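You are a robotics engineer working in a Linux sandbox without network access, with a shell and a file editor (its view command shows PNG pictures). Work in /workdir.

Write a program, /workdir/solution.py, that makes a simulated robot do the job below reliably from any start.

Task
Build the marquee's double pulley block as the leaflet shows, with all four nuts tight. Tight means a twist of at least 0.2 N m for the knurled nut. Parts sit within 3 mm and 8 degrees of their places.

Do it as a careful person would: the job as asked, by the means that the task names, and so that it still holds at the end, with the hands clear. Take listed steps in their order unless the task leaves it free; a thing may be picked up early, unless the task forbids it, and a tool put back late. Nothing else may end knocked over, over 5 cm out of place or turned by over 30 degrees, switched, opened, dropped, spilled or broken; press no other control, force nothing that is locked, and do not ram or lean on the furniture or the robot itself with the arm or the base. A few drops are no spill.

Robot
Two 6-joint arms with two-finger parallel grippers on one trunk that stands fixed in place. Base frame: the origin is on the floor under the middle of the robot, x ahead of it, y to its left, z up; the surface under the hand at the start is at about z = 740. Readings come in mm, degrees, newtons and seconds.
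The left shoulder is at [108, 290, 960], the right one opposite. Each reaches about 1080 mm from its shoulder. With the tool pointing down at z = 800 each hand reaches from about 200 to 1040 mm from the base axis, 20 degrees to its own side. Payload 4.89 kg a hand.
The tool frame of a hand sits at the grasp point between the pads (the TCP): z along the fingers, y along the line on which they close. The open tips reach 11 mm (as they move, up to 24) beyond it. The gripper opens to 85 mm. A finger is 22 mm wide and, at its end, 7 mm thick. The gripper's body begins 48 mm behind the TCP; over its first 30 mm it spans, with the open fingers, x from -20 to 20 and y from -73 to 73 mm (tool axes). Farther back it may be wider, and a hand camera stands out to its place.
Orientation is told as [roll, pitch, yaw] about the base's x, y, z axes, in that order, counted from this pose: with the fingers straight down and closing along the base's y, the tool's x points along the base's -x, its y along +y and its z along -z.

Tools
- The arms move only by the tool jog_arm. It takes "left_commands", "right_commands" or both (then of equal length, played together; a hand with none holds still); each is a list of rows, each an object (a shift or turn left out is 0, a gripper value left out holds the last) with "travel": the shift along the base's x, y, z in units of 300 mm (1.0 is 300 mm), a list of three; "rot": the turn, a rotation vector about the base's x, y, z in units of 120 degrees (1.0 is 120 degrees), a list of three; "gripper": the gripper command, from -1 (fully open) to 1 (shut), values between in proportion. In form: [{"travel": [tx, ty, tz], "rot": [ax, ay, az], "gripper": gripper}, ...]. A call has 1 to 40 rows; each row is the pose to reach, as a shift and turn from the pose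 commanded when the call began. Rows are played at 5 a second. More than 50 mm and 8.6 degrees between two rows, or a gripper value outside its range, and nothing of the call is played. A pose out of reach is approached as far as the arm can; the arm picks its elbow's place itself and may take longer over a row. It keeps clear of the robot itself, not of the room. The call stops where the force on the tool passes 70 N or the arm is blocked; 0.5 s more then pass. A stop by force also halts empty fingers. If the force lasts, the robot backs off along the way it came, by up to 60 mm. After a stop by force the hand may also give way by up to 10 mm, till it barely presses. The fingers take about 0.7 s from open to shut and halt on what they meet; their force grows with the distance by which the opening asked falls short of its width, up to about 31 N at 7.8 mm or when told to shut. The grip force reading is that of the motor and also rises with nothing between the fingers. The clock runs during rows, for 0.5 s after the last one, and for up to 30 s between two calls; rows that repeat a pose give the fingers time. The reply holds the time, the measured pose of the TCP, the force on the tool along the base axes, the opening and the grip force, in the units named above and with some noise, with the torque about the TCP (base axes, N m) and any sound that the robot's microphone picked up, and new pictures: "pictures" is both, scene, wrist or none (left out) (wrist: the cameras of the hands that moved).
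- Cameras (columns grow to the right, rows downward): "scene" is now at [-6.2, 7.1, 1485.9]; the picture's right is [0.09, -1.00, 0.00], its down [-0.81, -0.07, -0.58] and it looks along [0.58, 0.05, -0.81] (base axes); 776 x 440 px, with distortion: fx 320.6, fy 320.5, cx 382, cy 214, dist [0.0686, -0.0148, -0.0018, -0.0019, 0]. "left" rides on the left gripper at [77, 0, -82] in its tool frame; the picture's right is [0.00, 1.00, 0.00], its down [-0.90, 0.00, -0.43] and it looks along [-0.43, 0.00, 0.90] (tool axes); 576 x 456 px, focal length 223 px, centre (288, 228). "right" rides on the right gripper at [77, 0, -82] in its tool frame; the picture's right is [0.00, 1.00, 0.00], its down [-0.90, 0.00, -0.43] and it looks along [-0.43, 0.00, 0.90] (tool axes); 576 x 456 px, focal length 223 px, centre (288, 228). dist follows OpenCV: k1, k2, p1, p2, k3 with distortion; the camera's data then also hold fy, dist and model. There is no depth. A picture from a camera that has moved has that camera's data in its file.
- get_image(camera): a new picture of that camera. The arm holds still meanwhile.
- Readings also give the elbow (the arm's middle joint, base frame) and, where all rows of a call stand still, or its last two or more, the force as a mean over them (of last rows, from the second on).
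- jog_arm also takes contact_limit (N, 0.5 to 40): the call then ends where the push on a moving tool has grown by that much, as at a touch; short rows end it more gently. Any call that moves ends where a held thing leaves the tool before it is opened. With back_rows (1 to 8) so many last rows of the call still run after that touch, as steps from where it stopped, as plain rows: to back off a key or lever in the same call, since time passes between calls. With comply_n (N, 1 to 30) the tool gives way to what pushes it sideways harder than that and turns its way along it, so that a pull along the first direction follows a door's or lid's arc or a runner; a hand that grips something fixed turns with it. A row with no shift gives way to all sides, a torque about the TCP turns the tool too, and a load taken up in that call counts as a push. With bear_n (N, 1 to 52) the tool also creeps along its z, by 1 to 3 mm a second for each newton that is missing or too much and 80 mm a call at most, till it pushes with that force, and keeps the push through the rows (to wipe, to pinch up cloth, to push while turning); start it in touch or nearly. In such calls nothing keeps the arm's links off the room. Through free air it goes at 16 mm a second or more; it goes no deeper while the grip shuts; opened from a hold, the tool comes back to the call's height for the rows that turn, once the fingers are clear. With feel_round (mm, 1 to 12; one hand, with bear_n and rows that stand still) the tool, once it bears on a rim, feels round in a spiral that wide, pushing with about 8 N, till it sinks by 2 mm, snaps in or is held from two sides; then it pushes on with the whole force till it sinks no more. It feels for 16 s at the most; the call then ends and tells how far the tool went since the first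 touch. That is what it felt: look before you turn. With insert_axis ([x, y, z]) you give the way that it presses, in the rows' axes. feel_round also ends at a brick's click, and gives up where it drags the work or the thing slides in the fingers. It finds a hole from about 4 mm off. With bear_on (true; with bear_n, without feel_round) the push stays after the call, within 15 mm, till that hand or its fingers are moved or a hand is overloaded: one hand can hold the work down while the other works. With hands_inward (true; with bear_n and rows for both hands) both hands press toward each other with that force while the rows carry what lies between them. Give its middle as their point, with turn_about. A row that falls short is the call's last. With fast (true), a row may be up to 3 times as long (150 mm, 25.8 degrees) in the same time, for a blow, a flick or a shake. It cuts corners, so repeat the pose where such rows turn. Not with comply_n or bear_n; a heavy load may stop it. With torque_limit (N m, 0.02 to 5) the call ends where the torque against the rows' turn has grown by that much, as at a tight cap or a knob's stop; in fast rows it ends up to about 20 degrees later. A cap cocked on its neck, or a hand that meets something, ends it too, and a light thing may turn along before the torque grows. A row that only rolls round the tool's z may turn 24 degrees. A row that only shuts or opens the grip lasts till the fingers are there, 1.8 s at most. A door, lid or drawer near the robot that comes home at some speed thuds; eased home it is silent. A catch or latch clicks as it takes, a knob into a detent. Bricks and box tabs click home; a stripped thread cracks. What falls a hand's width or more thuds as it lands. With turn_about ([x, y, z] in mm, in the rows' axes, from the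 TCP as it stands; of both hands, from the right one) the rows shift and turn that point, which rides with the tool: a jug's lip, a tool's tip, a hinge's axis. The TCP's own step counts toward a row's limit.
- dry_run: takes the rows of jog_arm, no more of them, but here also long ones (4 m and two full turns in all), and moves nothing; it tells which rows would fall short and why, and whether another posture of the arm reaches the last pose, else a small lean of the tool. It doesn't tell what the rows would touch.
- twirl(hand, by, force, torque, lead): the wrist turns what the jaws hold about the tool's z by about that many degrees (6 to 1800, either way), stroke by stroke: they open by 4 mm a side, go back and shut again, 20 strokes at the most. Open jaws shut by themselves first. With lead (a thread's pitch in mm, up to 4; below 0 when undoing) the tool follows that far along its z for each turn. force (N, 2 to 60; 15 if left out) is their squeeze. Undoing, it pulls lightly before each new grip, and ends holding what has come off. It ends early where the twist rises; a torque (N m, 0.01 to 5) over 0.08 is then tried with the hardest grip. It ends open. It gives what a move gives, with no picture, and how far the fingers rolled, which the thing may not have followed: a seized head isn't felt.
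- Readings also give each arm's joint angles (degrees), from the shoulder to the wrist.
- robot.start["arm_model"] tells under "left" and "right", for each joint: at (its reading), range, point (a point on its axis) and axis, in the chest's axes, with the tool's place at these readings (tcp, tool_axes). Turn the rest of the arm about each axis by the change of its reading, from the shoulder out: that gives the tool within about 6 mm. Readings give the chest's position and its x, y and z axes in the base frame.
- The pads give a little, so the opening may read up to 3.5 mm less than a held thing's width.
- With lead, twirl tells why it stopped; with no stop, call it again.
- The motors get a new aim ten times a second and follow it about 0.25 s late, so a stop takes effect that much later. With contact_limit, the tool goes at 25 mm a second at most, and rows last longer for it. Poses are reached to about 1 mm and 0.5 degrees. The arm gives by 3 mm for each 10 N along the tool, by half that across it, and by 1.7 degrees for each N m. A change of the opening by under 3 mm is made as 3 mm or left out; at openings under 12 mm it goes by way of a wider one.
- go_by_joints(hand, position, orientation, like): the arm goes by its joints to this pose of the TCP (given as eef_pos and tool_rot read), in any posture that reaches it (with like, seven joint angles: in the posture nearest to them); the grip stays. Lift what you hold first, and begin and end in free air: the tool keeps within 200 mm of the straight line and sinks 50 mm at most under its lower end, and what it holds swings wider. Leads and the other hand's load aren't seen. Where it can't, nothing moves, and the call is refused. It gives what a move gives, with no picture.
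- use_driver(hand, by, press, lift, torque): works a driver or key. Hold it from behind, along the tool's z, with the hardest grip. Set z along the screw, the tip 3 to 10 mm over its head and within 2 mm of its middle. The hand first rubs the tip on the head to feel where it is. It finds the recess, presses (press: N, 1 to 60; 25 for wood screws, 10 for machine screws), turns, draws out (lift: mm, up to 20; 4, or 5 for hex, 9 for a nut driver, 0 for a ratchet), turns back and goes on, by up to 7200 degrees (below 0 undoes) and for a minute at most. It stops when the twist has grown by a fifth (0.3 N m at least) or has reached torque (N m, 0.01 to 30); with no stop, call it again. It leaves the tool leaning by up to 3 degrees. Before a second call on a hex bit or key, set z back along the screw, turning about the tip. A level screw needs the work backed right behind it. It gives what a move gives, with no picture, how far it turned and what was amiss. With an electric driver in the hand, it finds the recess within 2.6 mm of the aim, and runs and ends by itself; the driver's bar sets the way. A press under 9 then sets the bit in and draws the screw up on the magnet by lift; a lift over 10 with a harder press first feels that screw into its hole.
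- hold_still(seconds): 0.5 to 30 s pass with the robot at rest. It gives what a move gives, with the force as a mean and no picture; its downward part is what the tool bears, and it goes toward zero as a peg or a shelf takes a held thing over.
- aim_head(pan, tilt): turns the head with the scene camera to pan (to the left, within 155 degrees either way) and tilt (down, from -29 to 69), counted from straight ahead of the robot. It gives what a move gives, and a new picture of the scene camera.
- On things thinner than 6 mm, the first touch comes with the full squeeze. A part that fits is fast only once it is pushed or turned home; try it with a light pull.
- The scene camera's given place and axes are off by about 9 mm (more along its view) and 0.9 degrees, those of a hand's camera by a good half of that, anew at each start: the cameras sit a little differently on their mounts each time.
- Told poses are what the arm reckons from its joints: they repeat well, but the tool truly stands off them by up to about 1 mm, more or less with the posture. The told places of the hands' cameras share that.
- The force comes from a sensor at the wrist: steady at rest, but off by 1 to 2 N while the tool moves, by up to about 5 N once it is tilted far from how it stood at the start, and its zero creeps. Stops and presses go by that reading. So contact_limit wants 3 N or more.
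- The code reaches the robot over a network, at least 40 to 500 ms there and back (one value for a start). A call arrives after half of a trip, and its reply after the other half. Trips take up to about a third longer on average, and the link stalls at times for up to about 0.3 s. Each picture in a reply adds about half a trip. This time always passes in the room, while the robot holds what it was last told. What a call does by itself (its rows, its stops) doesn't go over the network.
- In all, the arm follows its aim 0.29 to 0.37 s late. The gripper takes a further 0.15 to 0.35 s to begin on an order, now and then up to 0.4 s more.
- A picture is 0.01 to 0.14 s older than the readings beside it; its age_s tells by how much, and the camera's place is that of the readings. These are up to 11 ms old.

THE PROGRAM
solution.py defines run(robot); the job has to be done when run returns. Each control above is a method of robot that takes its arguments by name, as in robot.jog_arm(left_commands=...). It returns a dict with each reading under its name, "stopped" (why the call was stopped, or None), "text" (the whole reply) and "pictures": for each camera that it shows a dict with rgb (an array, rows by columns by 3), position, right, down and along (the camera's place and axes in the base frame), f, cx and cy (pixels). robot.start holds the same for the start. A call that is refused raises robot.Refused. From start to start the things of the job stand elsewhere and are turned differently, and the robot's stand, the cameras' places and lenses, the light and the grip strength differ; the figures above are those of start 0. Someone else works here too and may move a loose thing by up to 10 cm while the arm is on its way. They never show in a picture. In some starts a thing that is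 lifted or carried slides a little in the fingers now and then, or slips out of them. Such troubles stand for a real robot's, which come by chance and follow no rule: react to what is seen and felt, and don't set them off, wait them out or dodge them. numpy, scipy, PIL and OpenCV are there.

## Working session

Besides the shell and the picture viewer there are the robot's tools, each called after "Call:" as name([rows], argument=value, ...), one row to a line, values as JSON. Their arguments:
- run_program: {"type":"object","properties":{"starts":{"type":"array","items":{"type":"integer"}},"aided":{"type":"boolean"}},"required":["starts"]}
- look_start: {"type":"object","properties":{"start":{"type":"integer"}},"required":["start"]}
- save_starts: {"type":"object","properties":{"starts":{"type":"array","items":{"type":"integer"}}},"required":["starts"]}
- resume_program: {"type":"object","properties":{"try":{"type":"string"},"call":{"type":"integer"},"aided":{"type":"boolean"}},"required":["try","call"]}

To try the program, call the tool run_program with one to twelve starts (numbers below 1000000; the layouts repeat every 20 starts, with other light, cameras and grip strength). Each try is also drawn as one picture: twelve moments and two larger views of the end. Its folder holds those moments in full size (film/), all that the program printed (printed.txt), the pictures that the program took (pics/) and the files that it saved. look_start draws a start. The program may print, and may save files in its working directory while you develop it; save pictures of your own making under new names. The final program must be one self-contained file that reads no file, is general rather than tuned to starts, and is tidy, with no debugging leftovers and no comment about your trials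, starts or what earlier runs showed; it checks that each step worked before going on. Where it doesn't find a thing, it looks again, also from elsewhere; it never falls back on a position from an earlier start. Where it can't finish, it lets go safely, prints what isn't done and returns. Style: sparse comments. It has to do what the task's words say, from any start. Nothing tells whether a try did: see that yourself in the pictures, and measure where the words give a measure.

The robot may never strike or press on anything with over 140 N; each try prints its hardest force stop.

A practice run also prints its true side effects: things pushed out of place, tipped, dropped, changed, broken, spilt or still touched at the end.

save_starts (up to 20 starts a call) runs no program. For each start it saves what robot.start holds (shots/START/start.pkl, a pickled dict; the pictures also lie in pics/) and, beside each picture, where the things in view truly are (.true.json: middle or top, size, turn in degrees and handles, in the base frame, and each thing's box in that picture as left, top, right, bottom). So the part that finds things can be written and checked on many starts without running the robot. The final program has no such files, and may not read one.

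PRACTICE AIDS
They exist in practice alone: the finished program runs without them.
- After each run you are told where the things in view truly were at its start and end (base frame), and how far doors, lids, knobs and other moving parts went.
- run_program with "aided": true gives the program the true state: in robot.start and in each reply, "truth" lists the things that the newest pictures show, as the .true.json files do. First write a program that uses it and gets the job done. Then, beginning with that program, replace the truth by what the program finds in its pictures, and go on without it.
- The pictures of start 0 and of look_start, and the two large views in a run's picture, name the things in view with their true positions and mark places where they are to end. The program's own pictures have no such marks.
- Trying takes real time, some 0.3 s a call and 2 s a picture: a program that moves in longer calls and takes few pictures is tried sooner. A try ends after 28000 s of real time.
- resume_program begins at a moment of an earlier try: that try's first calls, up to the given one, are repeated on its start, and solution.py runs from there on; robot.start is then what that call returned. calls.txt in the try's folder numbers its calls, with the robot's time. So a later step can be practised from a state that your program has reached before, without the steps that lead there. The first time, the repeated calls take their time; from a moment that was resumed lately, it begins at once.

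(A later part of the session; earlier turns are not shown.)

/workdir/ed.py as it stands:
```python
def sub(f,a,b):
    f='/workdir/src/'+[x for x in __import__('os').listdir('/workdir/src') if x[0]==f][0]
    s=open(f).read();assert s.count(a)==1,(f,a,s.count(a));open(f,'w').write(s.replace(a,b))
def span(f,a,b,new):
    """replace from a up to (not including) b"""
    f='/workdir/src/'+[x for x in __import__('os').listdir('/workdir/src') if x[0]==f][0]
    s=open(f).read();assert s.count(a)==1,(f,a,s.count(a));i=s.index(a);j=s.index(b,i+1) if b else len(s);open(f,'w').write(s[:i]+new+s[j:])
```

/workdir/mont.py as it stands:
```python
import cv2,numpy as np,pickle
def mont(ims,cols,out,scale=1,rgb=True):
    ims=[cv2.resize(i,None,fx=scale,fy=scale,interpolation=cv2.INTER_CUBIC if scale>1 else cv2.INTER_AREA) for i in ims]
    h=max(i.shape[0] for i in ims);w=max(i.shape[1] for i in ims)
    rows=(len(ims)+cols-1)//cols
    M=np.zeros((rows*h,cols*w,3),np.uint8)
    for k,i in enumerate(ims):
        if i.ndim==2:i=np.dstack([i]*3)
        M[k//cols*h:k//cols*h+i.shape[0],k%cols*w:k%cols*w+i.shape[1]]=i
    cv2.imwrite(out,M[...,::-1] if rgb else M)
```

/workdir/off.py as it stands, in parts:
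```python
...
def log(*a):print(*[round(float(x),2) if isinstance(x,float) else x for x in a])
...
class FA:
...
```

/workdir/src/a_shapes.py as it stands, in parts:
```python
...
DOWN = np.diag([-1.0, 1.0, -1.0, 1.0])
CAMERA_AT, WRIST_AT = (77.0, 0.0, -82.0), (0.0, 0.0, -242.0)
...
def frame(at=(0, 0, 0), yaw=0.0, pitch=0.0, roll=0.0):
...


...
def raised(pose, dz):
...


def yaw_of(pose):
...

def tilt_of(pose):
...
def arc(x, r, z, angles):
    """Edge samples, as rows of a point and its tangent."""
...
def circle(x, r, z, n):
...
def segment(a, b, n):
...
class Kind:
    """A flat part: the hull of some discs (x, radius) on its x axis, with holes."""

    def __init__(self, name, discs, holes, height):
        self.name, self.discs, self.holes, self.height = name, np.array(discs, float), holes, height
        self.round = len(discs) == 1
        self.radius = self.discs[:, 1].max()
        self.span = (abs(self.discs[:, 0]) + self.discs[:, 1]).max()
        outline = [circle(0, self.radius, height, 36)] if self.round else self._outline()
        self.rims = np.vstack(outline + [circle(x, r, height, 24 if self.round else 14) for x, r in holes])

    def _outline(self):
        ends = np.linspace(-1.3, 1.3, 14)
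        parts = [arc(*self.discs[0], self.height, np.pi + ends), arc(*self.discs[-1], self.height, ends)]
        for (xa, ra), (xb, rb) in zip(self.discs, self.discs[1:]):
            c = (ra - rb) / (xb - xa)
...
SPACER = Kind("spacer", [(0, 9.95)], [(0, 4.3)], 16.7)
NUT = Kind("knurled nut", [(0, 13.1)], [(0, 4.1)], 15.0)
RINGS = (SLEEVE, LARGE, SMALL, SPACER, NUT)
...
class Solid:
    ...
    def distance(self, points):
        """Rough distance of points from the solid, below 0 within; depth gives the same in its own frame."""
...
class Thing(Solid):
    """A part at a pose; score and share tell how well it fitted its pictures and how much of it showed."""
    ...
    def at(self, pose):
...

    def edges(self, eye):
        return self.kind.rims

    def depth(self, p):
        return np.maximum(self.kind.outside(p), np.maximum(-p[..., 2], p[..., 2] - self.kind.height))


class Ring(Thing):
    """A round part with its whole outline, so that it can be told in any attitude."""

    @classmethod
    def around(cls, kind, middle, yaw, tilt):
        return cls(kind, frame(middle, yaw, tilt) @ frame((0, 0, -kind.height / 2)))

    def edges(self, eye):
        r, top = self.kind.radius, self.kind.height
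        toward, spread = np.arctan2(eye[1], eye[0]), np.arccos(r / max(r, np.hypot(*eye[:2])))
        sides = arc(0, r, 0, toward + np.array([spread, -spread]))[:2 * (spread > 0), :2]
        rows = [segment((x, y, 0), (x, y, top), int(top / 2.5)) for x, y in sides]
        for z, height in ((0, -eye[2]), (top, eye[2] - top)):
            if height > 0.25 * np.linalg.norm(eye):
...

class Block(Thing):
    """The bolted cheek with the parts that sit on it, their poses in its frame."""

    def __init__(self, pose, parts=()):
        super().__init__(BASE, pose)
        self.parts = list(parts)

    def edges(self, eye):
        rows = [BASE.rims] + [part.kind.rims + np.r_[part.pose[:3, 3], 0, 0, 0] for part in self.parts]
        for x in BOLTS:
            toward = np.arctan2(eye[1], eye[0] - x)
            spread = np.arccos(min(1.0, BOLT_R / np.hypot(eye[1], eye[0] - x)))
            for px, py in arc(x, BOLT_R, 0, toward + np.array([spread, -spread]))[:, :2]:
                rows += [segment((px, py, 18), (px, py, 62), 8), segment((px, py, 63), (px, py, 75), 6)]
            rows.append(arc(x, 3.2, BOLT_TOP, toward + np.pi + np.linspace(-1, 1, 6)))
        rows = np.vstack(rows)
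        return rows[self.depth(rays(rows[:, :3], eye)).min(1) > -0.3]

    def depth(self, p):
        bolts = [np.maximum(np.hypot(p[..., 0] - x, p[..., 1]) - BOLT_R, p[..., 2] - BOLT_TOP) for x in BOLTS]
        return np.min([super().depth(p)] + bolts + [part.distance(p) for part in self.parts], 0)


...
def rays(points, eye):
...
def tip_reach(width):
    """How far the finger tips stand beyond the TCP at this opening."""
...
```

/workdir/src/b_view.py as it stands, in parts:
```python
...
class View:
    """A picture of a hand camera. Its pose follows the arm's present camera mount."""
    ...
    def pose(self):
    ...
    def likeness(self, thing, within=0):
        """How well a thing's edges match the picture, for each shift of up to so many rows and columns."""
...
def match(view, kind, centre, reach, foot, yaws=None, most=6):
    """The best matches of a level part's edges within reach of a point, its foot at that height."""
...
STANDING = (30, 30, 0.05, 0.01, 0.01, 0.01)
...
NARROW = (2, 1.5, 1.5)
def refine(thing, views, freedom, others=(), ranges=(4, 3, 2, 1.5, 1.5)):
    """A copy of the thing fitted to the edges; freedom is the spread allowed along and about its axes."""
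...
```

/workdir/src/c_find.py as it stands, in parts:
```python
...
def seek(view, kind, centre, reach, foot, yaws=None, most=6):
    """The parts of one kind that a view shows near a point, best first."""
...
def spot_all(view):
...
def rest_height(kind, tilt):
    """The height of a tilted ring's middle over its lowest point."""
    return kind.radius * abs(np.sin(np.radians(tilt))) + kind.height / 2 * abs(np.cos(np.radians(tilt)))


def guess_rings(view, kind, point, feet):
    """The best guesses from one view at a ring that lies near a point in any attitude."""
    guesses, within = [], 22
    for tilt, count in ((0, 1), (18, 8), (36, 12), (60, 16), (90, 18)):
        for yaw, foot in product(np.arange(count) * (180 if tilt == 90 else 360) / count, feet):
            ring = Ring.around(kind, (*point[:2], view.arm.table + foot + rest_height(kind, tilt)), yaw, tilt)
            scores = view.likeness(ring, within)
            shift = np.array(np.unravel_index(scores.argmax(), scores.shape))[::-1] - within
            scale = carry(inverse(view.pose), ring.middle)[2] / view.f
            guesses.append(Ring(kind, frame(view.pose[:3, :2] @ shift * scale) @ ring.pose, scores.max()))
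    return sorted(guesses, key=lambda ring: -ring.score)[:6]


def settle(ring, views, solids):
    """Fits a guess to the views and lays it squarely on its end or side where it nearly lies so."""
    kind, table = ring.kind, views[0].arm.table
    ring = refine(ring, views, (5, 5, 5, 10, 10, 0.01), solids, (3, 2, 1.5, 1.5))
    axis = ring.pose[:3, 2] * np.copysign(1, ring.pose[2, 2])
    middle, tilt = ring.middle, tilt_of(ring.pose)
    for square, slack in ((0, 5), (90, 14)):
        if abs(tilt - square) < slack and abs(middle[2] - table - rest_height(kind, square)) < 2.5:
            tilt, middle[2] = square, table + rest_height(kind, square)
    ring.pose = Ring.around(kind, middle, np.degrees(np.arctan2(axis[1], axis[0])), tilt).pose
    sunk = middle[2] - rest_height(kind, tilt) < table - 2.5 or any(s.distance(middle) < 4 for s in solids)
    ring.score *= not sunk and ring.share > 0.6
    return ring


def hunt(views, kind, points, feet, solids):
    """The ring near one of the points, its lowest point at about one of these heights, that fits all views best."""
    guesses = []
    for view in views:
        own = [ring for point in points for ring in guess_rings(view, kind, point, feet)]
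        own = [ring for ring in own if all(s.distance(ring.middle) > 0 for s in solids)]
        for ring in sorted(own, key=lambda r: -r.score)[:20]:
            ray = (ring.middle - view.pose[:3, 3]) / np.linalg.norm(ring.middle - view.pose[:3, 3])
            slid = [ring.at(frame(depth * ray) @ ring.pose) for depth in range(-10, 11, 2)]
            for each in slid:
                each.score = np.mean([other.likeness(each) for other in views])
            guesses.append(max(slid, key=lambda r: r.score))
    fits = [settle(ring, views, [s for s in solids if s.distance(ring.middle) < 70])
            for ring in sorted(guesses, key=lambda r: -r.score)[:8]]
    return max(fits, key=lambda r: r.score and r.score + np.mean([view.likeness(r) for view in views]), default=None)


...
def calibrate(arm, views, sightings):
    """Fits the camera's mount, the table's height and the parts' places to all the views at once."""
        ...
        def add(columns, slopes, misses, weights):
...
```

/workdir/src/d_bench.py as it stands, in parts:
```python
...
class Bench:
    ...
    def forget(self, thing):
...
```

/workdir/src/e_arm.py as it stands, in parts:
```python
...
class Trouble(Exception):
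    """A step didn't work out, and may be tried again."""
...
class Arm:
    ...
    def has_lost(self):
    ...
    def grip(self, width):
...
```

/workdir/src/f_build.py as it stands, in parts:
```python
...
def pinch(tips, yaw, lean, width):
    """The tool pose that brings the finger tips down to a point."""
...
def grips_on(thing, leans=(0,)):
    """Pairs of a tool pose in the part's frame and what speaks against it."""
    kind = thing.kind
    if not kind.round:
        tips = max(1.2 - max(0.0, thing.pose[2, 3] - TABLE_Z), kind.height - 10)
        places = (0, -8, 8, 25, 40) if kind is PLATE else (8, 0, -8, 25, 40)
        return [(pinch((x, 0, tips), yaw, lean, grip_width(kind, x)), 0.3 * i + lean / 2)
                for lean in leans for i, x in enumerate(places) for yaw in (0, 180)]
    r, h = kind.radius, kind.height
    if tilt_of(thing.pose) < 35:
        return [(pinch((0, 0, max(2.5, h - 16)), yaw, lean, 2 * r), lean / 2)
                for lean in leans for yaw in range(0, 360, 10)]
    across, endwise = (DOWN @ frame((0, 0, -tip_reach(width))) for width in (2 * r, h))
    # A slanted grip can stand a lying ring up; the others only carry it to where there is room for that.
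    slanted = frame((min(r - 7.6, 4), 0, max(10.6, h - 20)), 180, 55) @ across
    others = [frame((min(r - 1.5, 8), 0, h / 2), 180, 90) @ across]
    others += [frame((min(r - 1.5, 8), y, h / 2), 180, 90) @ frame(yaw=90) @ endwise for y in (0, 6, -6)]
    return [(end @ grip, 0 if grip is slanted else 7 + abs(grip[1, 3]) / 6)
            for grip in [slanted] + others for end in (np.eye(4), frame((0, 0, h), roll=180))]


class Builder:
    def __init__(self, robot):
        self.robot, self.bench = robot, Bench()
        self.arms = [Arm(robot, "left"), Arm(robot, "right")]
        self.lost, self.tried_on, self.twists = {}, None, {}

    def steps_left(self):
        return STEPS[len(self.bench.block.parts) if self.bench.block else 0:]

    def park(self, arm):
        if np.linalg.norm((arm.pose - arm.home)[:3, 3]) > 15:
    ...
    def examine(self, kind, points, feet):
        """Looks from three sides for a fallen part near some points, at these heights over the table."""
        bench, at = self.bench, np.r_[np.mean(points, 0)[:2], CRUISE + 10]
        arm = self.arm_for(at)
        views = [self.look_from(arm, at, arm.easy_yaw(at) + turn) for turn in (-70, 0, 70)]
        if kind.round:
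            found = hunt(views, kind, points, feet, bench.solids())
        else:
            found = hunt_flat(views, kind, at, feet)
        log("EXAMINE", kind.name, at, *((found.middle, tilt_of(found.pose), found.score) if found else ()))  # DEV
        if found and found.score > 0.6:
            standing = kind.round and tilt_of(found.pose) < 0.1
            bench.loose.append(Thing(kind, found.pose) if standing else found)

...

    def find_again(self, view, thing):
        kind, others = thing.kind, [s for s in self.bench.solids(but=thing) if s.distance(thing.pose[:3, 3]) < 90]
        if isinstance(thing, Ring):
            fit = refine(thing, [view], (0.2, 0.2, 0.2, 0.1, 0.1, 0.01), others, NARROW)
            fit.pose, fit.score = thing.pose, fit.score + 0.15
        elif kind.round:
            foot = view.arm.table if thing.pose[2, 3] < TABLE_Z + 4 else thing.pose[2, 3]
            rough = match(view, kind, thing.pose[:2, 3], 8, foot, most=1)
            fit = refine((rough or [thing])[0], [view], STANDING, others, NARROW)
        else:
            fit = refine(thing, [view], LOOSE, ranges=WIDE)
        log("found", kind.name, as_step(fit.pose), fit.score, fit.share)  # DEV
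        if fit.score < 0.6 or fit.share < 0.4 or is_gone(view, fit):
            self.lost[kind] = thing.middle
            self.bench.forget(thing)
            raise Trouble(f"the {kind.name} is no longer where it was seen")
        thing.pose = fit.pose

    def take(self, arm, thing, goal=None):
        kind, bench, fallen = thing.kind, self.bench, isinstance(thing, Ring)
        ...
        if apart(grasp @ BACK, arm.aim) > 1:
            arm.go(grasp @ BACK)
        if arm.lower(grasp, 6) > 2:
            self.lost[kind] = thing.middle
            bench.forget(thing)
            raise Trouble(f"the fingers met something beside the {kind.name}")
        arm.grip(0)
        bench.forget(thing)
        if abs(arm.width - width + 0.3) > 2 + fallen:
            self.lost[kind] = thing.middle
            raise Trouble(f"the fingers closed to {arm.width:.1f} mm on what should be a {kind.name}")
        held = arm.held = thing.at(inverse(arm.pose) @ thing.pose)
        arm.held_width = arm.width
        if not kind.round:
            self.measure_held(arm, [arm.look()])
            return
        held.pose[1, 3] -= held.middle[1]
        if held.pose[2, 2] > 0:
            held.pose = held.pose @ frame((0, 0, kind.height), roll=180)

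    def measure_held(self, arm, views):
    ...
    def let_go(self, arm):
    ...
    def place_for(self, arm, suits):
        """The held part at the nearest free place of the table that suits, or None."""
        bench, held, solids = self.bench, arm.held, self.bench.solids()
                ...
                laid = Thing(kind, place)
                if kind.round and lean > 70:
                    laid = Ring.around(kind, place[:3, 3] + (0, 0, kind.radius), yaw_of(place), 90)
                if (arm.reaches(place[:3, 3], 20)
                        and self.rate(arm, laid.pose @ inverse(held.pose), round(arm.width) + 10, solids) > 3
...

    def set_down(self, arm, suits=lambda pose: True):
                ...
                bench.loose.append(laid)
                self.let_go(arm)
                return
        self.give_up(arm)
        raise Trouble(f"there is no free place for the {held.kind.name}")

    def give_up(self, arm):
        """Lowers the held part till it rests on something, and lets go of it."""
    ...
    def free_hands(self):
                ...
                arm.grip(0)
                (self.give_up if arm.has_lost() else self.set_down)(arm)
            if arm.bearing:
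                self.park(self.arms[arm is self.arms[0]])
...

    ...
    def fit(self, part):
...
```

```bash
cd /workdir && cat off.py | head -60; python - <<'E'
import glob,json,cv2,numpy as np
fs=sorted(glob.glob('/workdir/runs/029_start127/pics/*.png'))
for f in fs[-48:]:
    d=json.load(open(f[:-3]+'json'));print(f[-13:-4],np.round(d['position']).astype(int).tolist(),end='; ')
ims=[cv2.putText(cv2.imread(f),f[-13:-4],(5,20),0,0.6,(0,255,255),2) for f in fs[-6:]]
cv2.imwrite('/tmp/a.png',np.vstack([np.hstack(ims[:3]),np.hstack(ims[3:])]))
E
```

```text
import glob,pickle,sys
def log(*a):print(*[round(float(x),2) if isinstance(x,float) else x for x in a])
exec(''.join(open(f).read() for f in sorted(glob.glob('/workdir/src/*.py'))))
from tr import truth
from mont import mont
np.set_printoptions(suppress=True,precision=2,linewidth=200)
KINDS={k.name:k for k in RINGS+(BASE,CHEEK,PLATE)}
class FA:
    def __init__(s,name):s.name=name;s.mount=np.eye(4);s.table=740.;s.held=None
def mkview(arm,r):
    n=arm.name;a=r[n+'_tool_rot'];arm.pose=frame(r[n+'_eef_pos'],a[2],a[1],a[0])@DOWN;arm.width=r[n+'_grip_width']
    v=View(arm,r['pictures'][n]);v.raw=r['pictures'][n]['rgb'];return v
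def oldview(arm,f):
    d=pickle.load(open(f,'rb'));arm.pose=frame(d['p']);arm.pose[:3,:3]=d['R'];arm.width=d['w']
    v=View(arm,d['r']['pictures'][arm.name]);v.raw=d['r']['pictures'][arm.name]['rgb'];return v
def true_things(st):
    out=[]
    for t in truth(st%20):
        k=KINDS[t['name']];M=frame((*t['centre'][:2],756 if k is PLATE else 740),t['yaw'])
        if not k.round:M=M@frame((-5 if k is PLATE else -26,0,0))
        out.append(Thing(k,M))
    return out
def draw(v,things,s=2,label=True):
    im=cv2.resize(v.raw,None,fx=s,fy=s,interpolation=cv2.INTER_CUBIC)
    for t in things:
        u=(v.project(carry(t.pose,t.edges(carry(inverse(t.pose),v.pose[:3,3]))[:,:3]))+.5)*s-.5
        for p in u.round().astype(int):
            if 0<=p[0]<im.shape[1] and 0<=p[1]<im.shape[0]:im[p[1],p[0]]=(0,255,255)
        if label:cv2.putText(im,f'{t.kind.name[:6]} {t.score:.2f}',tuple(int(a) for a in np.clip(u[0],-999,9999)),0,.4,(255,255,0))
    return im
import json,os
def load_calls(d):
    f=open(d+'/calls.pkl','rb');out=[]
    while True:
        try:out.append(pickle.load(f))
        except EOFError:return out
def mkbench(st):
    b=Bench();T=lambda t:(Ring if KINDS[t[0]].round and tilt_of(t[1])>2 else Thing)(KINDS[t[0]],t[1])
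    b.loose=[T(t) for t in st['loose']]
    if st['block']:b.block=Block(st['block'][0]);b.block.parts=[T(t) for t in st['block'][1]]
    if st['rack'] is not None:b.rack=Boxes(st['rack'],REST)
    if st['leaflet']:b.leaflet=Leaflet(*st['leaflet'])
    b.floor.bare=np.unpackbits(st['bare'])[:b.floor.bare.size].reshape(b.floor.bare.shape)>0
    return b
def run_views(d,only=None):return dict(iter_views(d,only))
def iter_views(d,only=None):
    """views of a try by call number"""
    if not os.path.isdir(d):d=glob.glob('/workdir/runs/'+d.replace('_','_start'))[0]
    files=[f for f in sorted(glob.glob(d+'/pics/*.png'),key=lambda f:int(os.path.basename(f).split('_')[0])) if not os.path.basename(f).startswith('000')]
    V={};last=None
    calls=load_calls(d)
    files=files[len(files)-sum(c[1]=='get_image' for c in calls):]
    for n,name,kw,r in calls:
        if name=='get_image':
            f=files.pop(0)
            if kw['camera']=='scene' or last is None or only and n not in only:continue
            p=json.load(open(f[:-3]+'json'));p['rgb']=cv2.imread(f)[...,::-1].copy()
            a=FA(kw['camera']);st=r['state'];a.mount,a.table,h=st['arms'][a.name];a.held=h and Thing(KINDS[h[0]],h[1])
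            v=mkview(a,dict(last,pictures={kw['camera']:p}));v.bench=mkbench(st);yield n,v
        elif 'left_eef_pos' in r:last=r
/405_left [433, 33, 971]; /407_left [492, 108, 962]; /409_left [413, 70, 961]; /411_left [422, -18, 961]; /413_left [414, 71, 952]; /415_left [414, 70, 871]; /418_left [433, 33, 972]; /420_left [492, 108, 961]; /423_left [413, 69, 961]; /425_left [422, -19, 961]; /427_left [414, 70, 952]; /429_left [413, 70, 872]; /432_left [433, 32, 972]; /434_left [493, 109, 961]; /436_left [413, 70, 961]; /438_left [422, -18, 962]; /440_left [413, 70, 951]; /442_left [412, 71, 872]; /445_left [432, 33, 972]; /448_left [494, 108, 961]; /450_left [414, 70, 961]; /452_left [423, -18, 961]; /454_left [412, 70, 951]; /456_left [412, 71, 872]; /459_left [431, 34, 971]; /461_left [492, 109, 961]; /463_left [413, 70, 961]; /465_left [421, -18, 961]; /467_left [414, 71, 952]; /469_left [414, 70, 872]; /472_left [433, 33, 972]; /475_left [493, 107, 961]; /477_left [413, 69, 961]; /479_left [422, -19, 961]; /481_left [413, 70, 952]; /483_left [413, 71, 872]; /486_left [433, 32, 971]; /488_left [493, 108, 961]; /490_left [413, 70, 961]; /492_left [422, -18, 961]; /494_left [413, 70, 952]; /496_left [412, 72, 872]; /499_left [432, 33, 971]; /501_left [493, 108, 961]; /504_left [413, 69, 961]; /506_left [422, -19, 962]; /508_left [413, 71, 951]; /510_left [412, 71, 872]; 
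```

View /tmp/a.png

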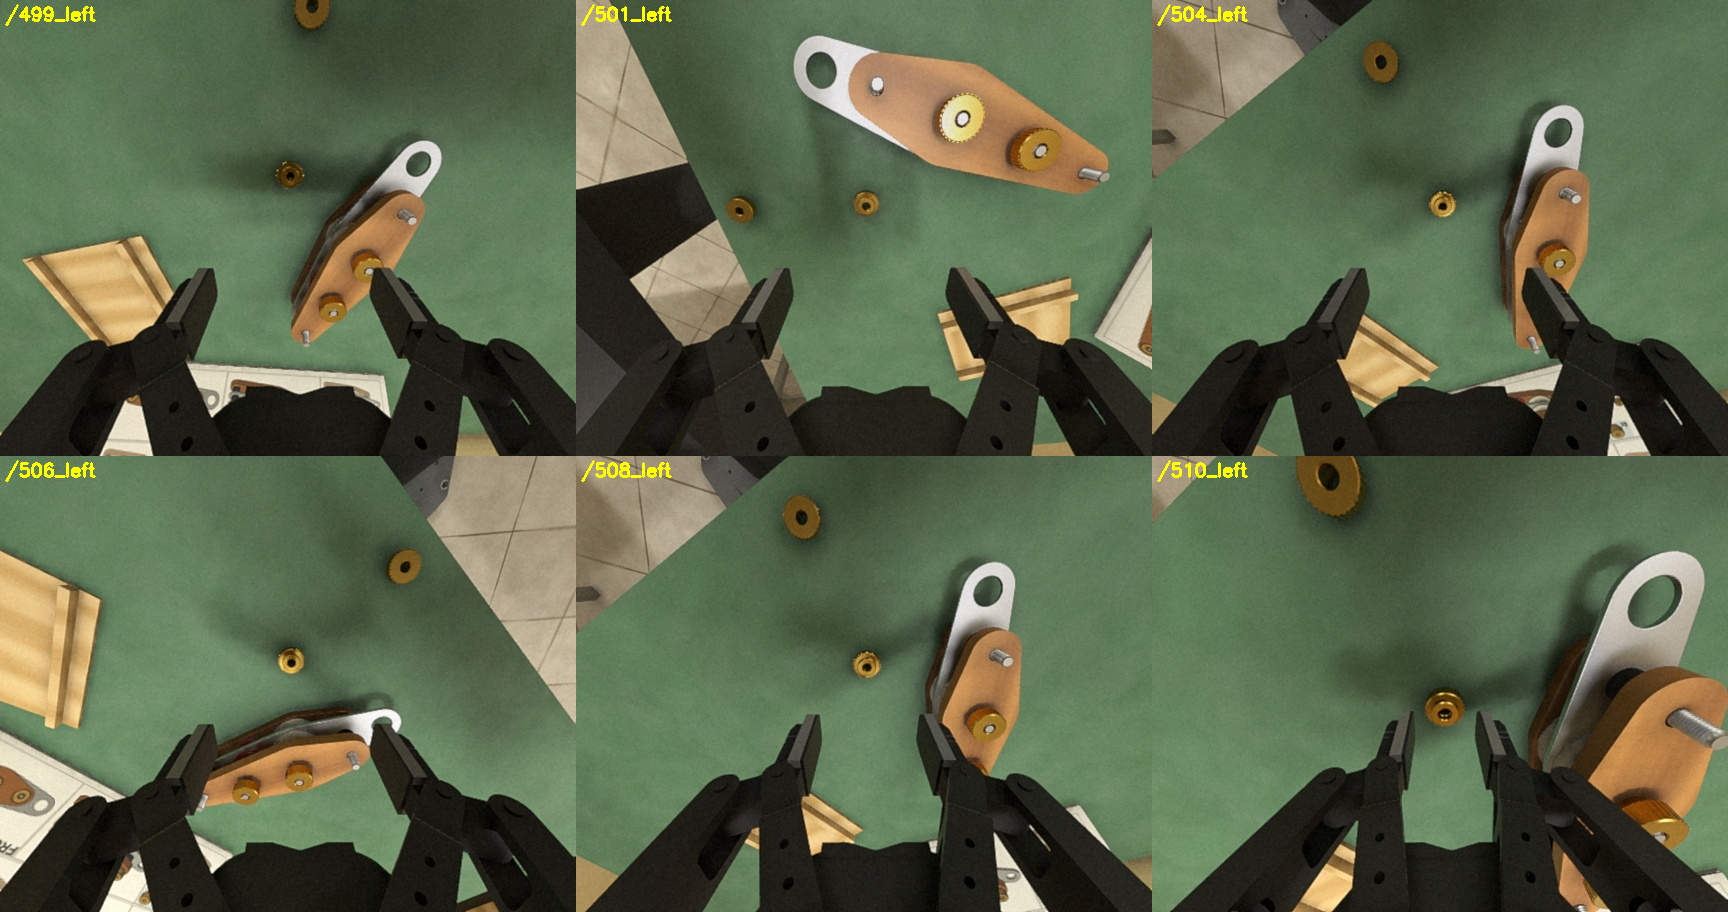

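```bash
cd /workdir && python - <<'E'
import glob,json,cv2,numpy as np
def proj(d,P):
    R=np.array([d['right'],d['down'],d['along']]);p=(np.array(P,float)-d['position'])@R.T
    return p[:2]/p[2]*d['f']+(d['cx'],d['cy']),p[2]
def crops(run,P,fs,n,key):
    c=[]
    for f in fs:
        d=json.load(open(f[:-3]+'json'));u,z=proj(d,P)
        if z>20 and 30<u[0]<546 and 30<u[1]<300:
            v=np.array(d['position'])-P;el=np.degrees(np.arctan2(v[2],np.hypot(*v[:2])));c.append((key(el,z),f,u,z,el))
    out=[]
    for _,f,u,z,el in sorted(c,key=lambda a:a[0])[:n]:
        h=int(26*223/z);im=cv2.copyMakeBorder(cv2.imread(f),99,99,99,99,0);x,y=(u+99).astype(int)
        out.append(cv2.putText(cv2.resize(im[y-h:y+h,x-h:x+h],(300,300),interpolation=cv2.INTER_CUBIC),f'{f[-13:-4]} {el:.0f}',(3,15),0,.5,(255,255,0)))
    return out
fs=sorted(glob.glob('/workdir/runs/029_start127/pics/*_[lr]*.png'))
a=crops(0,np.array([481,32,747.]),fs[-62:],4,lambda el,z:el)+crops(0,np.array([481,32,747.]),fs[-6:],1,lambda el,z:z)
b=crops(0,np.array([353,48,747.]),fs,5,lambda el,z:el+z/10)
cv2.imwrite('/tmp/a.png',np.vstack([np.hstack(a),np.hstack(b)]))
E
grep -h -m1 -A12 '"knurled nut"' shots/7/pics/*scene*.true.json | tr -d '\n ' | cut -c1-300; ls runs/029_start127/pics | head -4; grep -c . runs/029_start127/calls.txt
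```

```text
{"time_s":0.0,"things":[{"name":"boltedcheek","centre":[572.0,91.0,779.0],"size":[198.0,62.0,77.0],"yaw":-27.0,"tilt":0,"foot_top_z":[740.0,817.0],"box":[301,165,343,235]},{"name":"axlesleeve","centre":[751.0,92.0,758.0],"size":[16.0,16.0,36.0],"yaw":63.0,"tilt":0,"foot_top_z":[740.0,776.0],"box":[3
000_left.json
000_left.png
000_right.json
000_right.png
460
```

View /tmp/a.png

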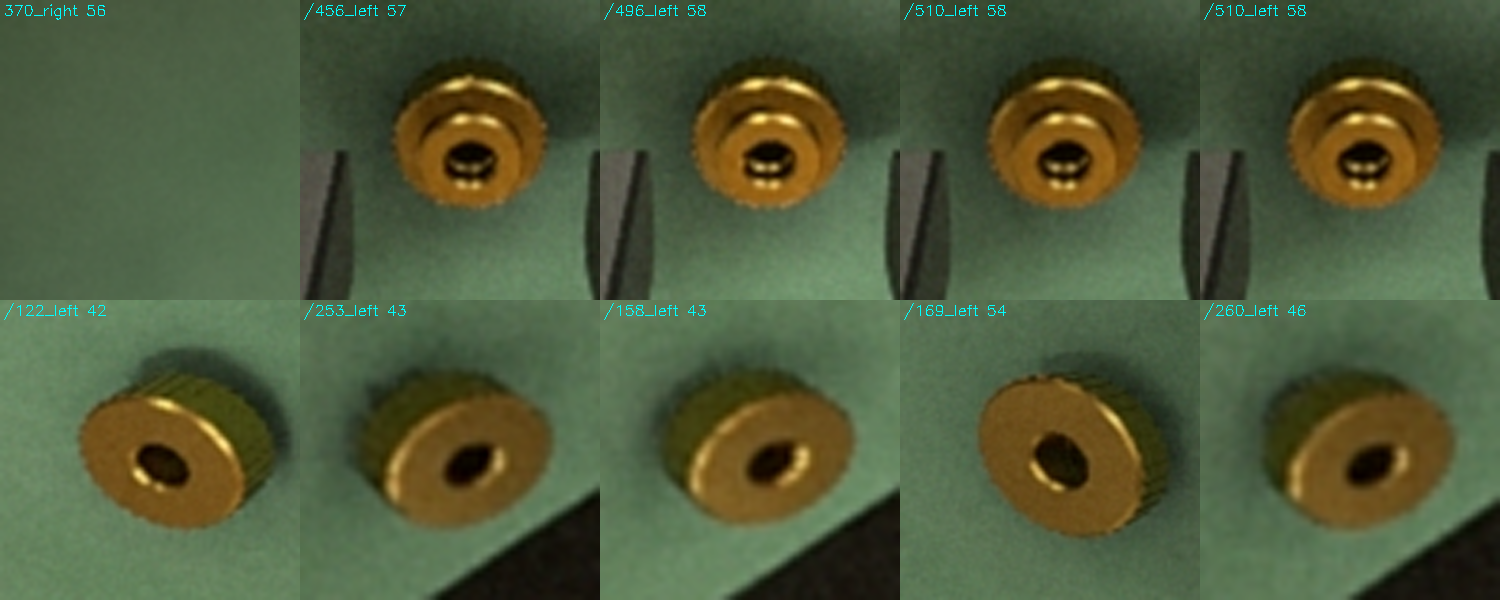

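```bash
cd /workdir && cp -r src src_bak6 && python - <<'E'
from ed import *
sub('a','''    """A flat part: the hull of some discs (x, radius) on its x axis, with holes."""

    def __init__(self, name, discs, holes, height):
        self.name, self.discs, self.holes, self.height = name, np.array(discs, float), holes, height
        self.round = len(discs) == 1
        self.radius = self.discs[:, 1].max()
''','''    """A flat part: the hull of some discs (x, radius) on its x axis, with holes, maybe on a collar (radius, height)."""

    def __init__(self, name, discs, holes, height, collar=None):
        self.name, self.discs, self.holes, self.height = name, np.array(discs, float), holes, height
        self.round, self.collar = len(discs) == 1, collar
        self.radius = self.discs[:, 1].max()
        self.drums = [(collar[0], 0, collar[1])] if collar else []
        self.drums.append((self.radius, collar[1] if collar else 0, height))
        self.turned_over = frame((0, 0, height), roll=180)
''')
sub('a','[(0, 13.1)], [(0, 4.1)], 15.0)','[(0, 13.1)], [(0, 4.1)], 15.0, collar=(8.0, 5.0))')
span('a','''    def edges(self, eye):
        r, top = self.kind.radius''','''class Block''','''    def edges(self, eye):
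        kind, steep, rows = self.kind, 0.25 * np.linalg.norm(eye), []
        for r, low, high in kind.drums:
            toward, spread = np.arctan2(eye[1], eye[0]), np.arccos(r / max(r, np.hypot(*eye[:2])))
            sides = arc(0, r, 0, toward + np.array([spread, -spread]))[:2 * (spread > 0), :2]
            rows += [segment((x, y, low), (x, y, high), int((high - low) / 2.5)) for x, y in sides]
            for z, over in ((low, low - eye[2]), (high, eye[2] - high)):
                if over > steep:
                    rows += [circle(0, r, z, 28)] + [circle(0, kind.holes[0][1], z, 10)] * (z in (0, kind.height))
                elif spread > 0:
                    rows.append(arc(0, r, z, toward + np.linspace(-spread, spread, 14)))
        rows = np.vstack(rows)
        return rows[self.depth(rays(rows[:, :3], eye)[:, :8]).min(1) > -0.3] if kind.collar else rows

    def depth(self, p):
        out, z = np.hypot(p[..., 0], p[..., 1]), p[..., 2]
        return np.min([np.max([out - r, low - z, z - high], 0) for r, low, high in self.kind.drums], 0)


''')
sub('c','''    return kind.radius * abs(np.sin(np.radians(tilt))) + kind.height / 2 * abs(np.cos(np.radians(tilt)))
''','''    sine, cosine = np.sin(np.radians(tilt)), np.cos(np.radians(tilt))
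    return max(r * sine + (kind.height / 2 - z) * cosine for r, *ends in kind.drums for z in ends)
''')
sub('c','''    for tilt, count in ((0, 1), (18, 8), (36, 12), (60, 16), (90, 18)):
        for yaw, foot in product(np.arange(count) * (180 if tilt == 90 else 360) / count, feet):
''','''    attitudes = [(0, [0]), (18, range(0, 360, 45)), (36, range(0, 360, 30)), (60, range(0, 360, 24)),
                 (90, range(0, 180, 10))]
    if kind.collar:
        attitudes += [(180 - tilt, np.add(yaws, 180)) for tilt, yaws in attitudes]
    for tilt, yaws in attitudes:
        for yaw, foot in product(yaws, feet):
''')
sub('c','''    axis = ring.pose[:3, 2] * np.copysign(1, ring.pose[2, 2])
    middle, tilt = ring.middle, tilt_of(ring.pose)
    for square, slack in ((0, 5), (90, 14)):
        if abs(tilt - square) < slack and''','''    axis = ring.pose[:3, 2] * (1 if kind.collar else np.copysign(1, ring.pose[2, 2]))
    middle, tilt = ring.middle, np.degrees(np.arccos(np.clip(axis[2], -1, 1)))
    for square, slack in ((0, 14 if kind.collar else 5), (90, 14), (180, 14)):
        if abs(tilt - square) < slack and''')
span('f','''    if tilt_of(thing.pose) < 35:''','''

class Builder''','''    if thing.pose[2, 2] > 0.82:
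        return [(pinch((0, 0, max(2.5, h - 16)), yaw, lean, 2 * r), lean / 2)
                for lean in leans for yaw in range(0, 360, 10)]
    # A slanted grip can tip a ring by a quarter turn; the others only carry it to where there is room for that.
    across, endwise = (DOWN @ frame((0, 0, -tip_reach(width))) for width in (2 * r, h))
    slanted = frame((min(r - 7.6, 5), 0, max(10.6, h - 20)), 180, 55) @ across
    if thing.pose[2, 2] < -0.82:
        return [(kind.turned_over @ frame(yaw=yaw) @ slanted, 0) for yaw in range(0, 360, 10)] + [
            (kind.turned_over @ grip, cost + 7) for grip, cost in grips_on(Thing(kind, np.eye(4)), leans)]
    others = [frame((min(r - 1.5, 8), 0, h / 2), 180, 90) @ across]
    others += [frame((min(r - 1.5, 8), y, h / 2), 180, 90) @ frame(yaw=90) @ endwise for y in (0, 6, -6)]
    return [(slanted, 0), (kind.turned_over @ slanted, 7 if kind.collar else 0)] + [
        (end @ grip, 7 + abs(grip[1, 3]) / 6) for grip in others for end in (np.eye(4), kind.turned_over)]
''')
sub('f','''            standing = kind.round and tilt_of(found.pose) < 0.1
''','''            standing = kind.round and found.pose[2, 2] > 0.9999
''')
sub('f','''*((found.middle, tilt_of(found.pose), found.score) if found else ()))''','''*((found.middle, found.pose[:3, 2], found.score) if found else ()))''')
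sub('f','''        if held.pose[2, 2] > 0:
            held.pose = held.pose @ frame((0, 0, kind.height), roll=180)
''','''        if held.pose[2, 2] > 0 and not kind.collar:
            held.pose = held.pose @ kind.turned_over
        held.pose = held.pose @ frame(yaw=np.degrees(np.arctan2(held.pose[2, 1], held.pose[2, 0])))
''')
sub('f','''                if kind.round and lean > 70:
                    laid = Ring.around(kind, place[:3, 3] + (0, 0, kind.radius), yaw_of(place), 90)
''','''                if kind.round and (lean > 70 or held.pose[2, 2] > 0):
                    tilt = 90 if lean > 40 else 180
                    laid = Ring.around(kind, place[:3, 3] + (0, 0, rest_height(kind, tilt)), yaw_of(place), tilt)
''')
sub('f','''    def find_again(self, view, thing):''','''    def lose(self, thing):
        self.lost[thing.kind] = thing.middle
        self.bench.forget(thing)

    def find_again(self, view, thing):''')
sub('f','''            self.lost[kind] = thing.middle
            self.bench.forget(thing)
''','''            self.lose(thing)
''')
sub('f','''            self.lost[kind] = thing.middle
            bench.forget(thing)
''','''            self.lose(thing)
''')
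sub('f','''        bench.forget(thing)
        if abs(arm.width - width + 0.3) > 2 + fallen:
            self.lost[kind] = thing.middle
            raise Trouble(f"the fingers closed to {arm.width:.1f} mm on what should be a {kind.name}")
''','''        if abs(arm.width - width + 0.3) > 2 + fallen:
            self.lose(thing)
            raise Trouble(f"the fingers closed to {arm.width:.1f} mm on what should be a {kind.name}")
        bench.forget(thing)
''')
sub('f','''                self.let_go(arm)
                return
        self.give_up(arm)''','''                self.let_go(arm)
                return laid
        self.give_up(arm)''')
sub('f','''                (self.give_up if arm.has_lost() else self.set_down)(arm)
''','''                if arm.has_lost():
                    self.give_up(arm)
                else:
                    self.lose(self.set_down(arm))
''')
E
cat > tf.py <<'E'
# views of a try of the final build, from its pictures alone
from off import *
def final_views(run,pick):
    fs=sorted(glob.glob(f'/workdir/runs/{run}/pics/*_[lr]*.png'),key=lambda f:int(os.path.basename(f).split('_')[0]));fs=[f for f in fs if '/000' not in f]
    st=pickle.load(open('/workdir/shots/0/start.pkl','rb'))
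    arms={n:FA(n) for n in('left','right')};M={}
    for n in arms:
        d=json.load(open(f'/workdir/runs/{run}/pics/000_{n}.json'));M[n]=None
    def view(f):
        n='left' if 'left' in f else 'right';a=arms[n];p=json.load(open(f[:-3]+'json'));p['rgb']=cv2.imread(f)[...,::-1].copy()
        R=np.array([p['right'],p['down'],p['along']]).T@np.array([[0,1,0],[-.903,0,-.43],[-.43,0,.903]])
        a.pose=np.eye(4);a.pose[:3,:3]=Rotation.from_matrix(R).as_matrix();a.pose[:3,3]=p['position']-a.pose[:3,:3]@CAMERA_AT;a.width=85
        v=View(a,p);v.raw=p['rgb'];v.file=f;return v
    for n,own in(('right',fs[:7]),('left',fs[7:14])):
        vs=[view(f) for f in own];calibrate(arms[n],vs,[(v,t) for v in vs for t in spot_all(v)])
    return [view(f) for f in pick(fs)]
if __name__=='__main__':
    import time
    V=final_views('029_start127',lambda fs:fs[-18:])
    for i in(0,6,12):
        t0=time.time();vs=V[i+1:i+4]
        for p in((481,32),(353,48)):
            r=hunt(vs,NUT,[np.r_[p,740]],(0,14),[]);log(r.middle,r.pose[:3,2],float(r.score),float(np.mean([v.likeness(r) for v in vs])),time.time()-t0)
            o=settle(r.at(r.pose@NUT.turned_over),vs,[]);log('   other way',o.middle,o.pose[:3,2],float(o.score),float(np.mean([v.likeness(o) for v in vs])))
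    r=hunt(V[1:4],NUT,[np.r_[481,32,740]],(0,14),[])
    for rc in(7,7.5,8,8.5):
        for hc in(4,4.5,5,5.5,6):
            NUT.drums=[(rc,0,hc),(13.1,hc,15.)];f=refine(r,V[:6],STANDING);print(rc,hc,round(f.score,2),np.mean([v.likeness(f) for v in V[:6]]).round(2),end=' | ')
        print()
E
python tf.py
```

```text
[481.24  31.43 741.86] [-0.1   0.07  0.99] 0.0 0.9 0.94
   other way [480.89  31.69 747.14] [ 0. -0. -1.] 0.8 0.7
[350.46  48.07 746.51] [0.24 0.02 0.97] 0.82 0.93 1.88
   other way [351.25  48.12 749.51] [-0.25 -0.05 -0.97] 0.45 0.51
[481.24  31.73 741.8 ] [-0.09  0.06  0.99] 0.0 0.89 0.93
   other way [480.94  31.86 747.14] [ 0. -0. -1.] 0.78 0.7
[352.29  48.27 747.14] [0. 0. 1.] 0.81 0.93 1.86
   other way [351.94  48.17 750.35] [-0.23 -0.06 -0.97] 0.43 0.51
[480.52  31.51 742.25] [-0.03  0.07  1.  ] 0.0 0.87 0.98
   other way [480.65  31.75 747.14] [ 0. -0. -1.] 0.78 0.68
[351.69  48.1  747.14] [0. 0. 1.] 0.84 0.89 1.93
   other way [351.61  48.06 750.56] [-0.22 -0.05 -0.97] 0.44 0.52
7 4 0.76 0.85 | 7 4.5 0.76 0.85 | 7 5 0.77 0.85 | 7 5.5 0.76 0.86 | 7 6 0.76 0.86 | 
7.5 4 0.76 0.85 | 7.5 4.5 0.76 0.85 | 7.5 5 0.77 0.85 | 7.5 5.5 0.76 0.86 | 7.5 6 0.76 0.86 | 
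8 4 0.76 0.85 | 8 4.5 0.76 0.85 | 8 5 0.77 0.85 | 8 5.5 0.76 0.86 | 8 6 0.76 0.86 | 
8.5 4 0.76 0.85 | 8.5 4.5 0.76 0.85 | 8.5 5 0.77 0.85 | 8.5 5.5 0.76 0.86 | 8.5 6 0.76 0.86 | 
```

```bash
cd /workdir && python - <<'E'
from ed import *
sub('c','''    fits = [settle(ring, views, [s for s in solids if s.distance(ring.middle) < 70])
            for ring in sorted(guesses, key=lambda r: -r.score)[:8]]
''','''    guesses = sorted(guesses, key=lambda r: -r.score)[:8]
    if kind.collar:
        guesses += [ring.at(ring.pose @ raised(kind.turned_over, kind.collar[1])) for ring in guesses]
    fits = [settle(ring, views, [s for s in solids if s.distance(ring.middle) < 70]) for ring in guesses]
''')
E
python tf.py; cat > /tmp/t.py <<'E'
import sys;sys.path.insert(0,'/workdir')
from tf import *
V=final_views('029_start127',lambda fs:fs[-18:])
for v in V:
    out=[]
    for p in((481,31.7),(352.5,48)):
        t=Thing(NUT,frame((*p,v.arm.table)))
        s=seek(v,NUT,np.array(p),20,v.arm.table)
        rough=match(v,NUT,np.array(p),8,v.arm.table,most=1);fit=refine((rough or[t])[0],[v],STANDING,(),NARROW)
        up,dn=(refine(Ring(NUT,fit.pose@e),[v],STANDING) for e in(np.eye(4),NUT.turned_over))
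        out+=[len(s),float(fit.score),float(fit.share),'up/dn',float(up.score),float(dn.score),'|']
    log(v.file[-12:],*out)
E
python /tmp/t.py
```

```text
[481.04  31.82 747.14] [ 0. -0. -1.] 0.8 0.71 1.0
   other way [481.25  31.84 743.98] [-0.1   0.02  1.  ] 0.0 0.91
[350.46  48.07 746.51] [0.24 0.02 0.97] 0.82 0.93 2.07
   other way [351.25  48.12 749.51] [-0.25 -0.05 -0.97] 0.45 0.51
[480.74  31.87 747.14] [ 0. -0. -1.] 0.79 0.71 1.06
   other way [481.55  31.61 743.71] [-0.13  0.09  0.99] 0.0 0.91
[352.29  48.27 747.14] [0. 0. 1.] 0.81 0.93 2.02
   other way [351.94  48.17 750.35] [-0.23 -0.06 -0.97] 0.43 0.51
[480.67  32.11 747.14] [ 0.  0. -1.] 0.81 0.69 0.97
   other way [480.51  31.86 747.14] [0. 0. 1.] 0.69 0.84
[351.69  48.1  747.14] [0. 0. 1.] 0.84 0.89 1.91
   other way [351.61  48.06 750.56] [-0.22 -0.05 -0.97] 0.44 0.52
7 4 0.66 0.65 | 7 4.5 0.68 0.65 | 7 5 0.69 0.64 | 7 5.5 0.7 0.63 | 7 6 0.69 0.63 | 
7.5 4 0.73 0.67 | 7.5 4.5 0.75 0.67 | 7.5 5 0.75 0.65 | 7.5 5.5 0.73 0.66 | 7.5 6 0.73 0.67 | 
8 4 0.71 0.68 | 8 4.5 0.72 0.69 | 8 5 0.75 0.68 | 8 5.5 0.75 0.67 | 8 6 0.75 0.67 | 
8.5 4 0.68 0.7 | 8.5 4.5 0.7 0.7 | 8.5 5 0.72 0.7 | 8.5 5.5 0.71 0.71 | 8.5 6 0.72 0.71 | 
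472_left.png 1 0.82 1.0 up/dn 0.87 0.69 | 1 1.0 0.53 up/dn 0.71 0.41 |
475_left.png 1 0.78 1.0 up/dn 0.77 0.83 | 1 1.0 1.0 up/dn 0.87 0.41 |
477_left.png 1 0.78 1.0 up/dn 0.7 0.75 | 1 1.0 1.0 up/dn 0.83 0.36 |
479_left.png 1 0.75 1.0 up/dn 0.72 0.7 | 1 1.0 1.0 up/dn 0.77 0.38 |
481_left.png 1 0.62 1.0 up/dn 0.6 0.7 | 1 0.98 1.0 up/dn 0.78 0.31 |
483_left.png 0 0.5 1.0 up/dn 0.47 0.71 | 1 0.79 0.78 up/dn 0.8 0.21 |
486_left.png 1 0.85 1.0 up/dn 0.82 0.7 | 1 1.0 0.53 up/dn 0.71 0.37 |
488_left.png 1 0.8 1.0 up/dn 0.67 0.78 | 1 1.0 1.0 up/dn 0.83 0.41 |
490_left.png 1 0.78 1.0 up/dn 0.68 0.73 | 1 1.0 1.0 up/dn 0.83 0.35 |
492_left.png 1 0.78 1.0 up/dn 0.7 0.69 | 1 0.98 1.0 up/dn 0.78 0.4 |
494_left.png 1 0.72 1.0 up/dn 0.65 0.74 | 1 1.0 1.0 up/dn 0.82 0.3 |
496_left.png 0 0.37 1.0 up/dn 0.48 0.68 | 1 0.83 0.78 up/dn 0.77 0.19 |
499_left.png 1 0.87 1.0 up/dn 0.88 0.75 | 1 1.0 0.57 up/dn 0.73 0.36 |
501_left.png 1 0.77 1.0 up/dn 0.77 0.8 | 1 1.0 1.0 up/dn 0.77 0.32 |
504_left.png 1 0.7 1.0 up/dn 0.73 0.75 | 1 1.0 1.0 up/dn 0.82 0.32 |
506_left.png 1 0.7 1.0 up/dn 0.73 0.75 | 1 1.0 1.0 up/dn 0.7 0.43 |
508_left.png 1 0.68 1.0 up/dn 0.67 0.75 | 1 0.98 1.0 up/dn 0.78 0.35 |
510_left.png 0 0.4 1.0 up/dn 0.52 0.64 | 1 0.83 0.78 up/dn 0.74 0.17 |
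```

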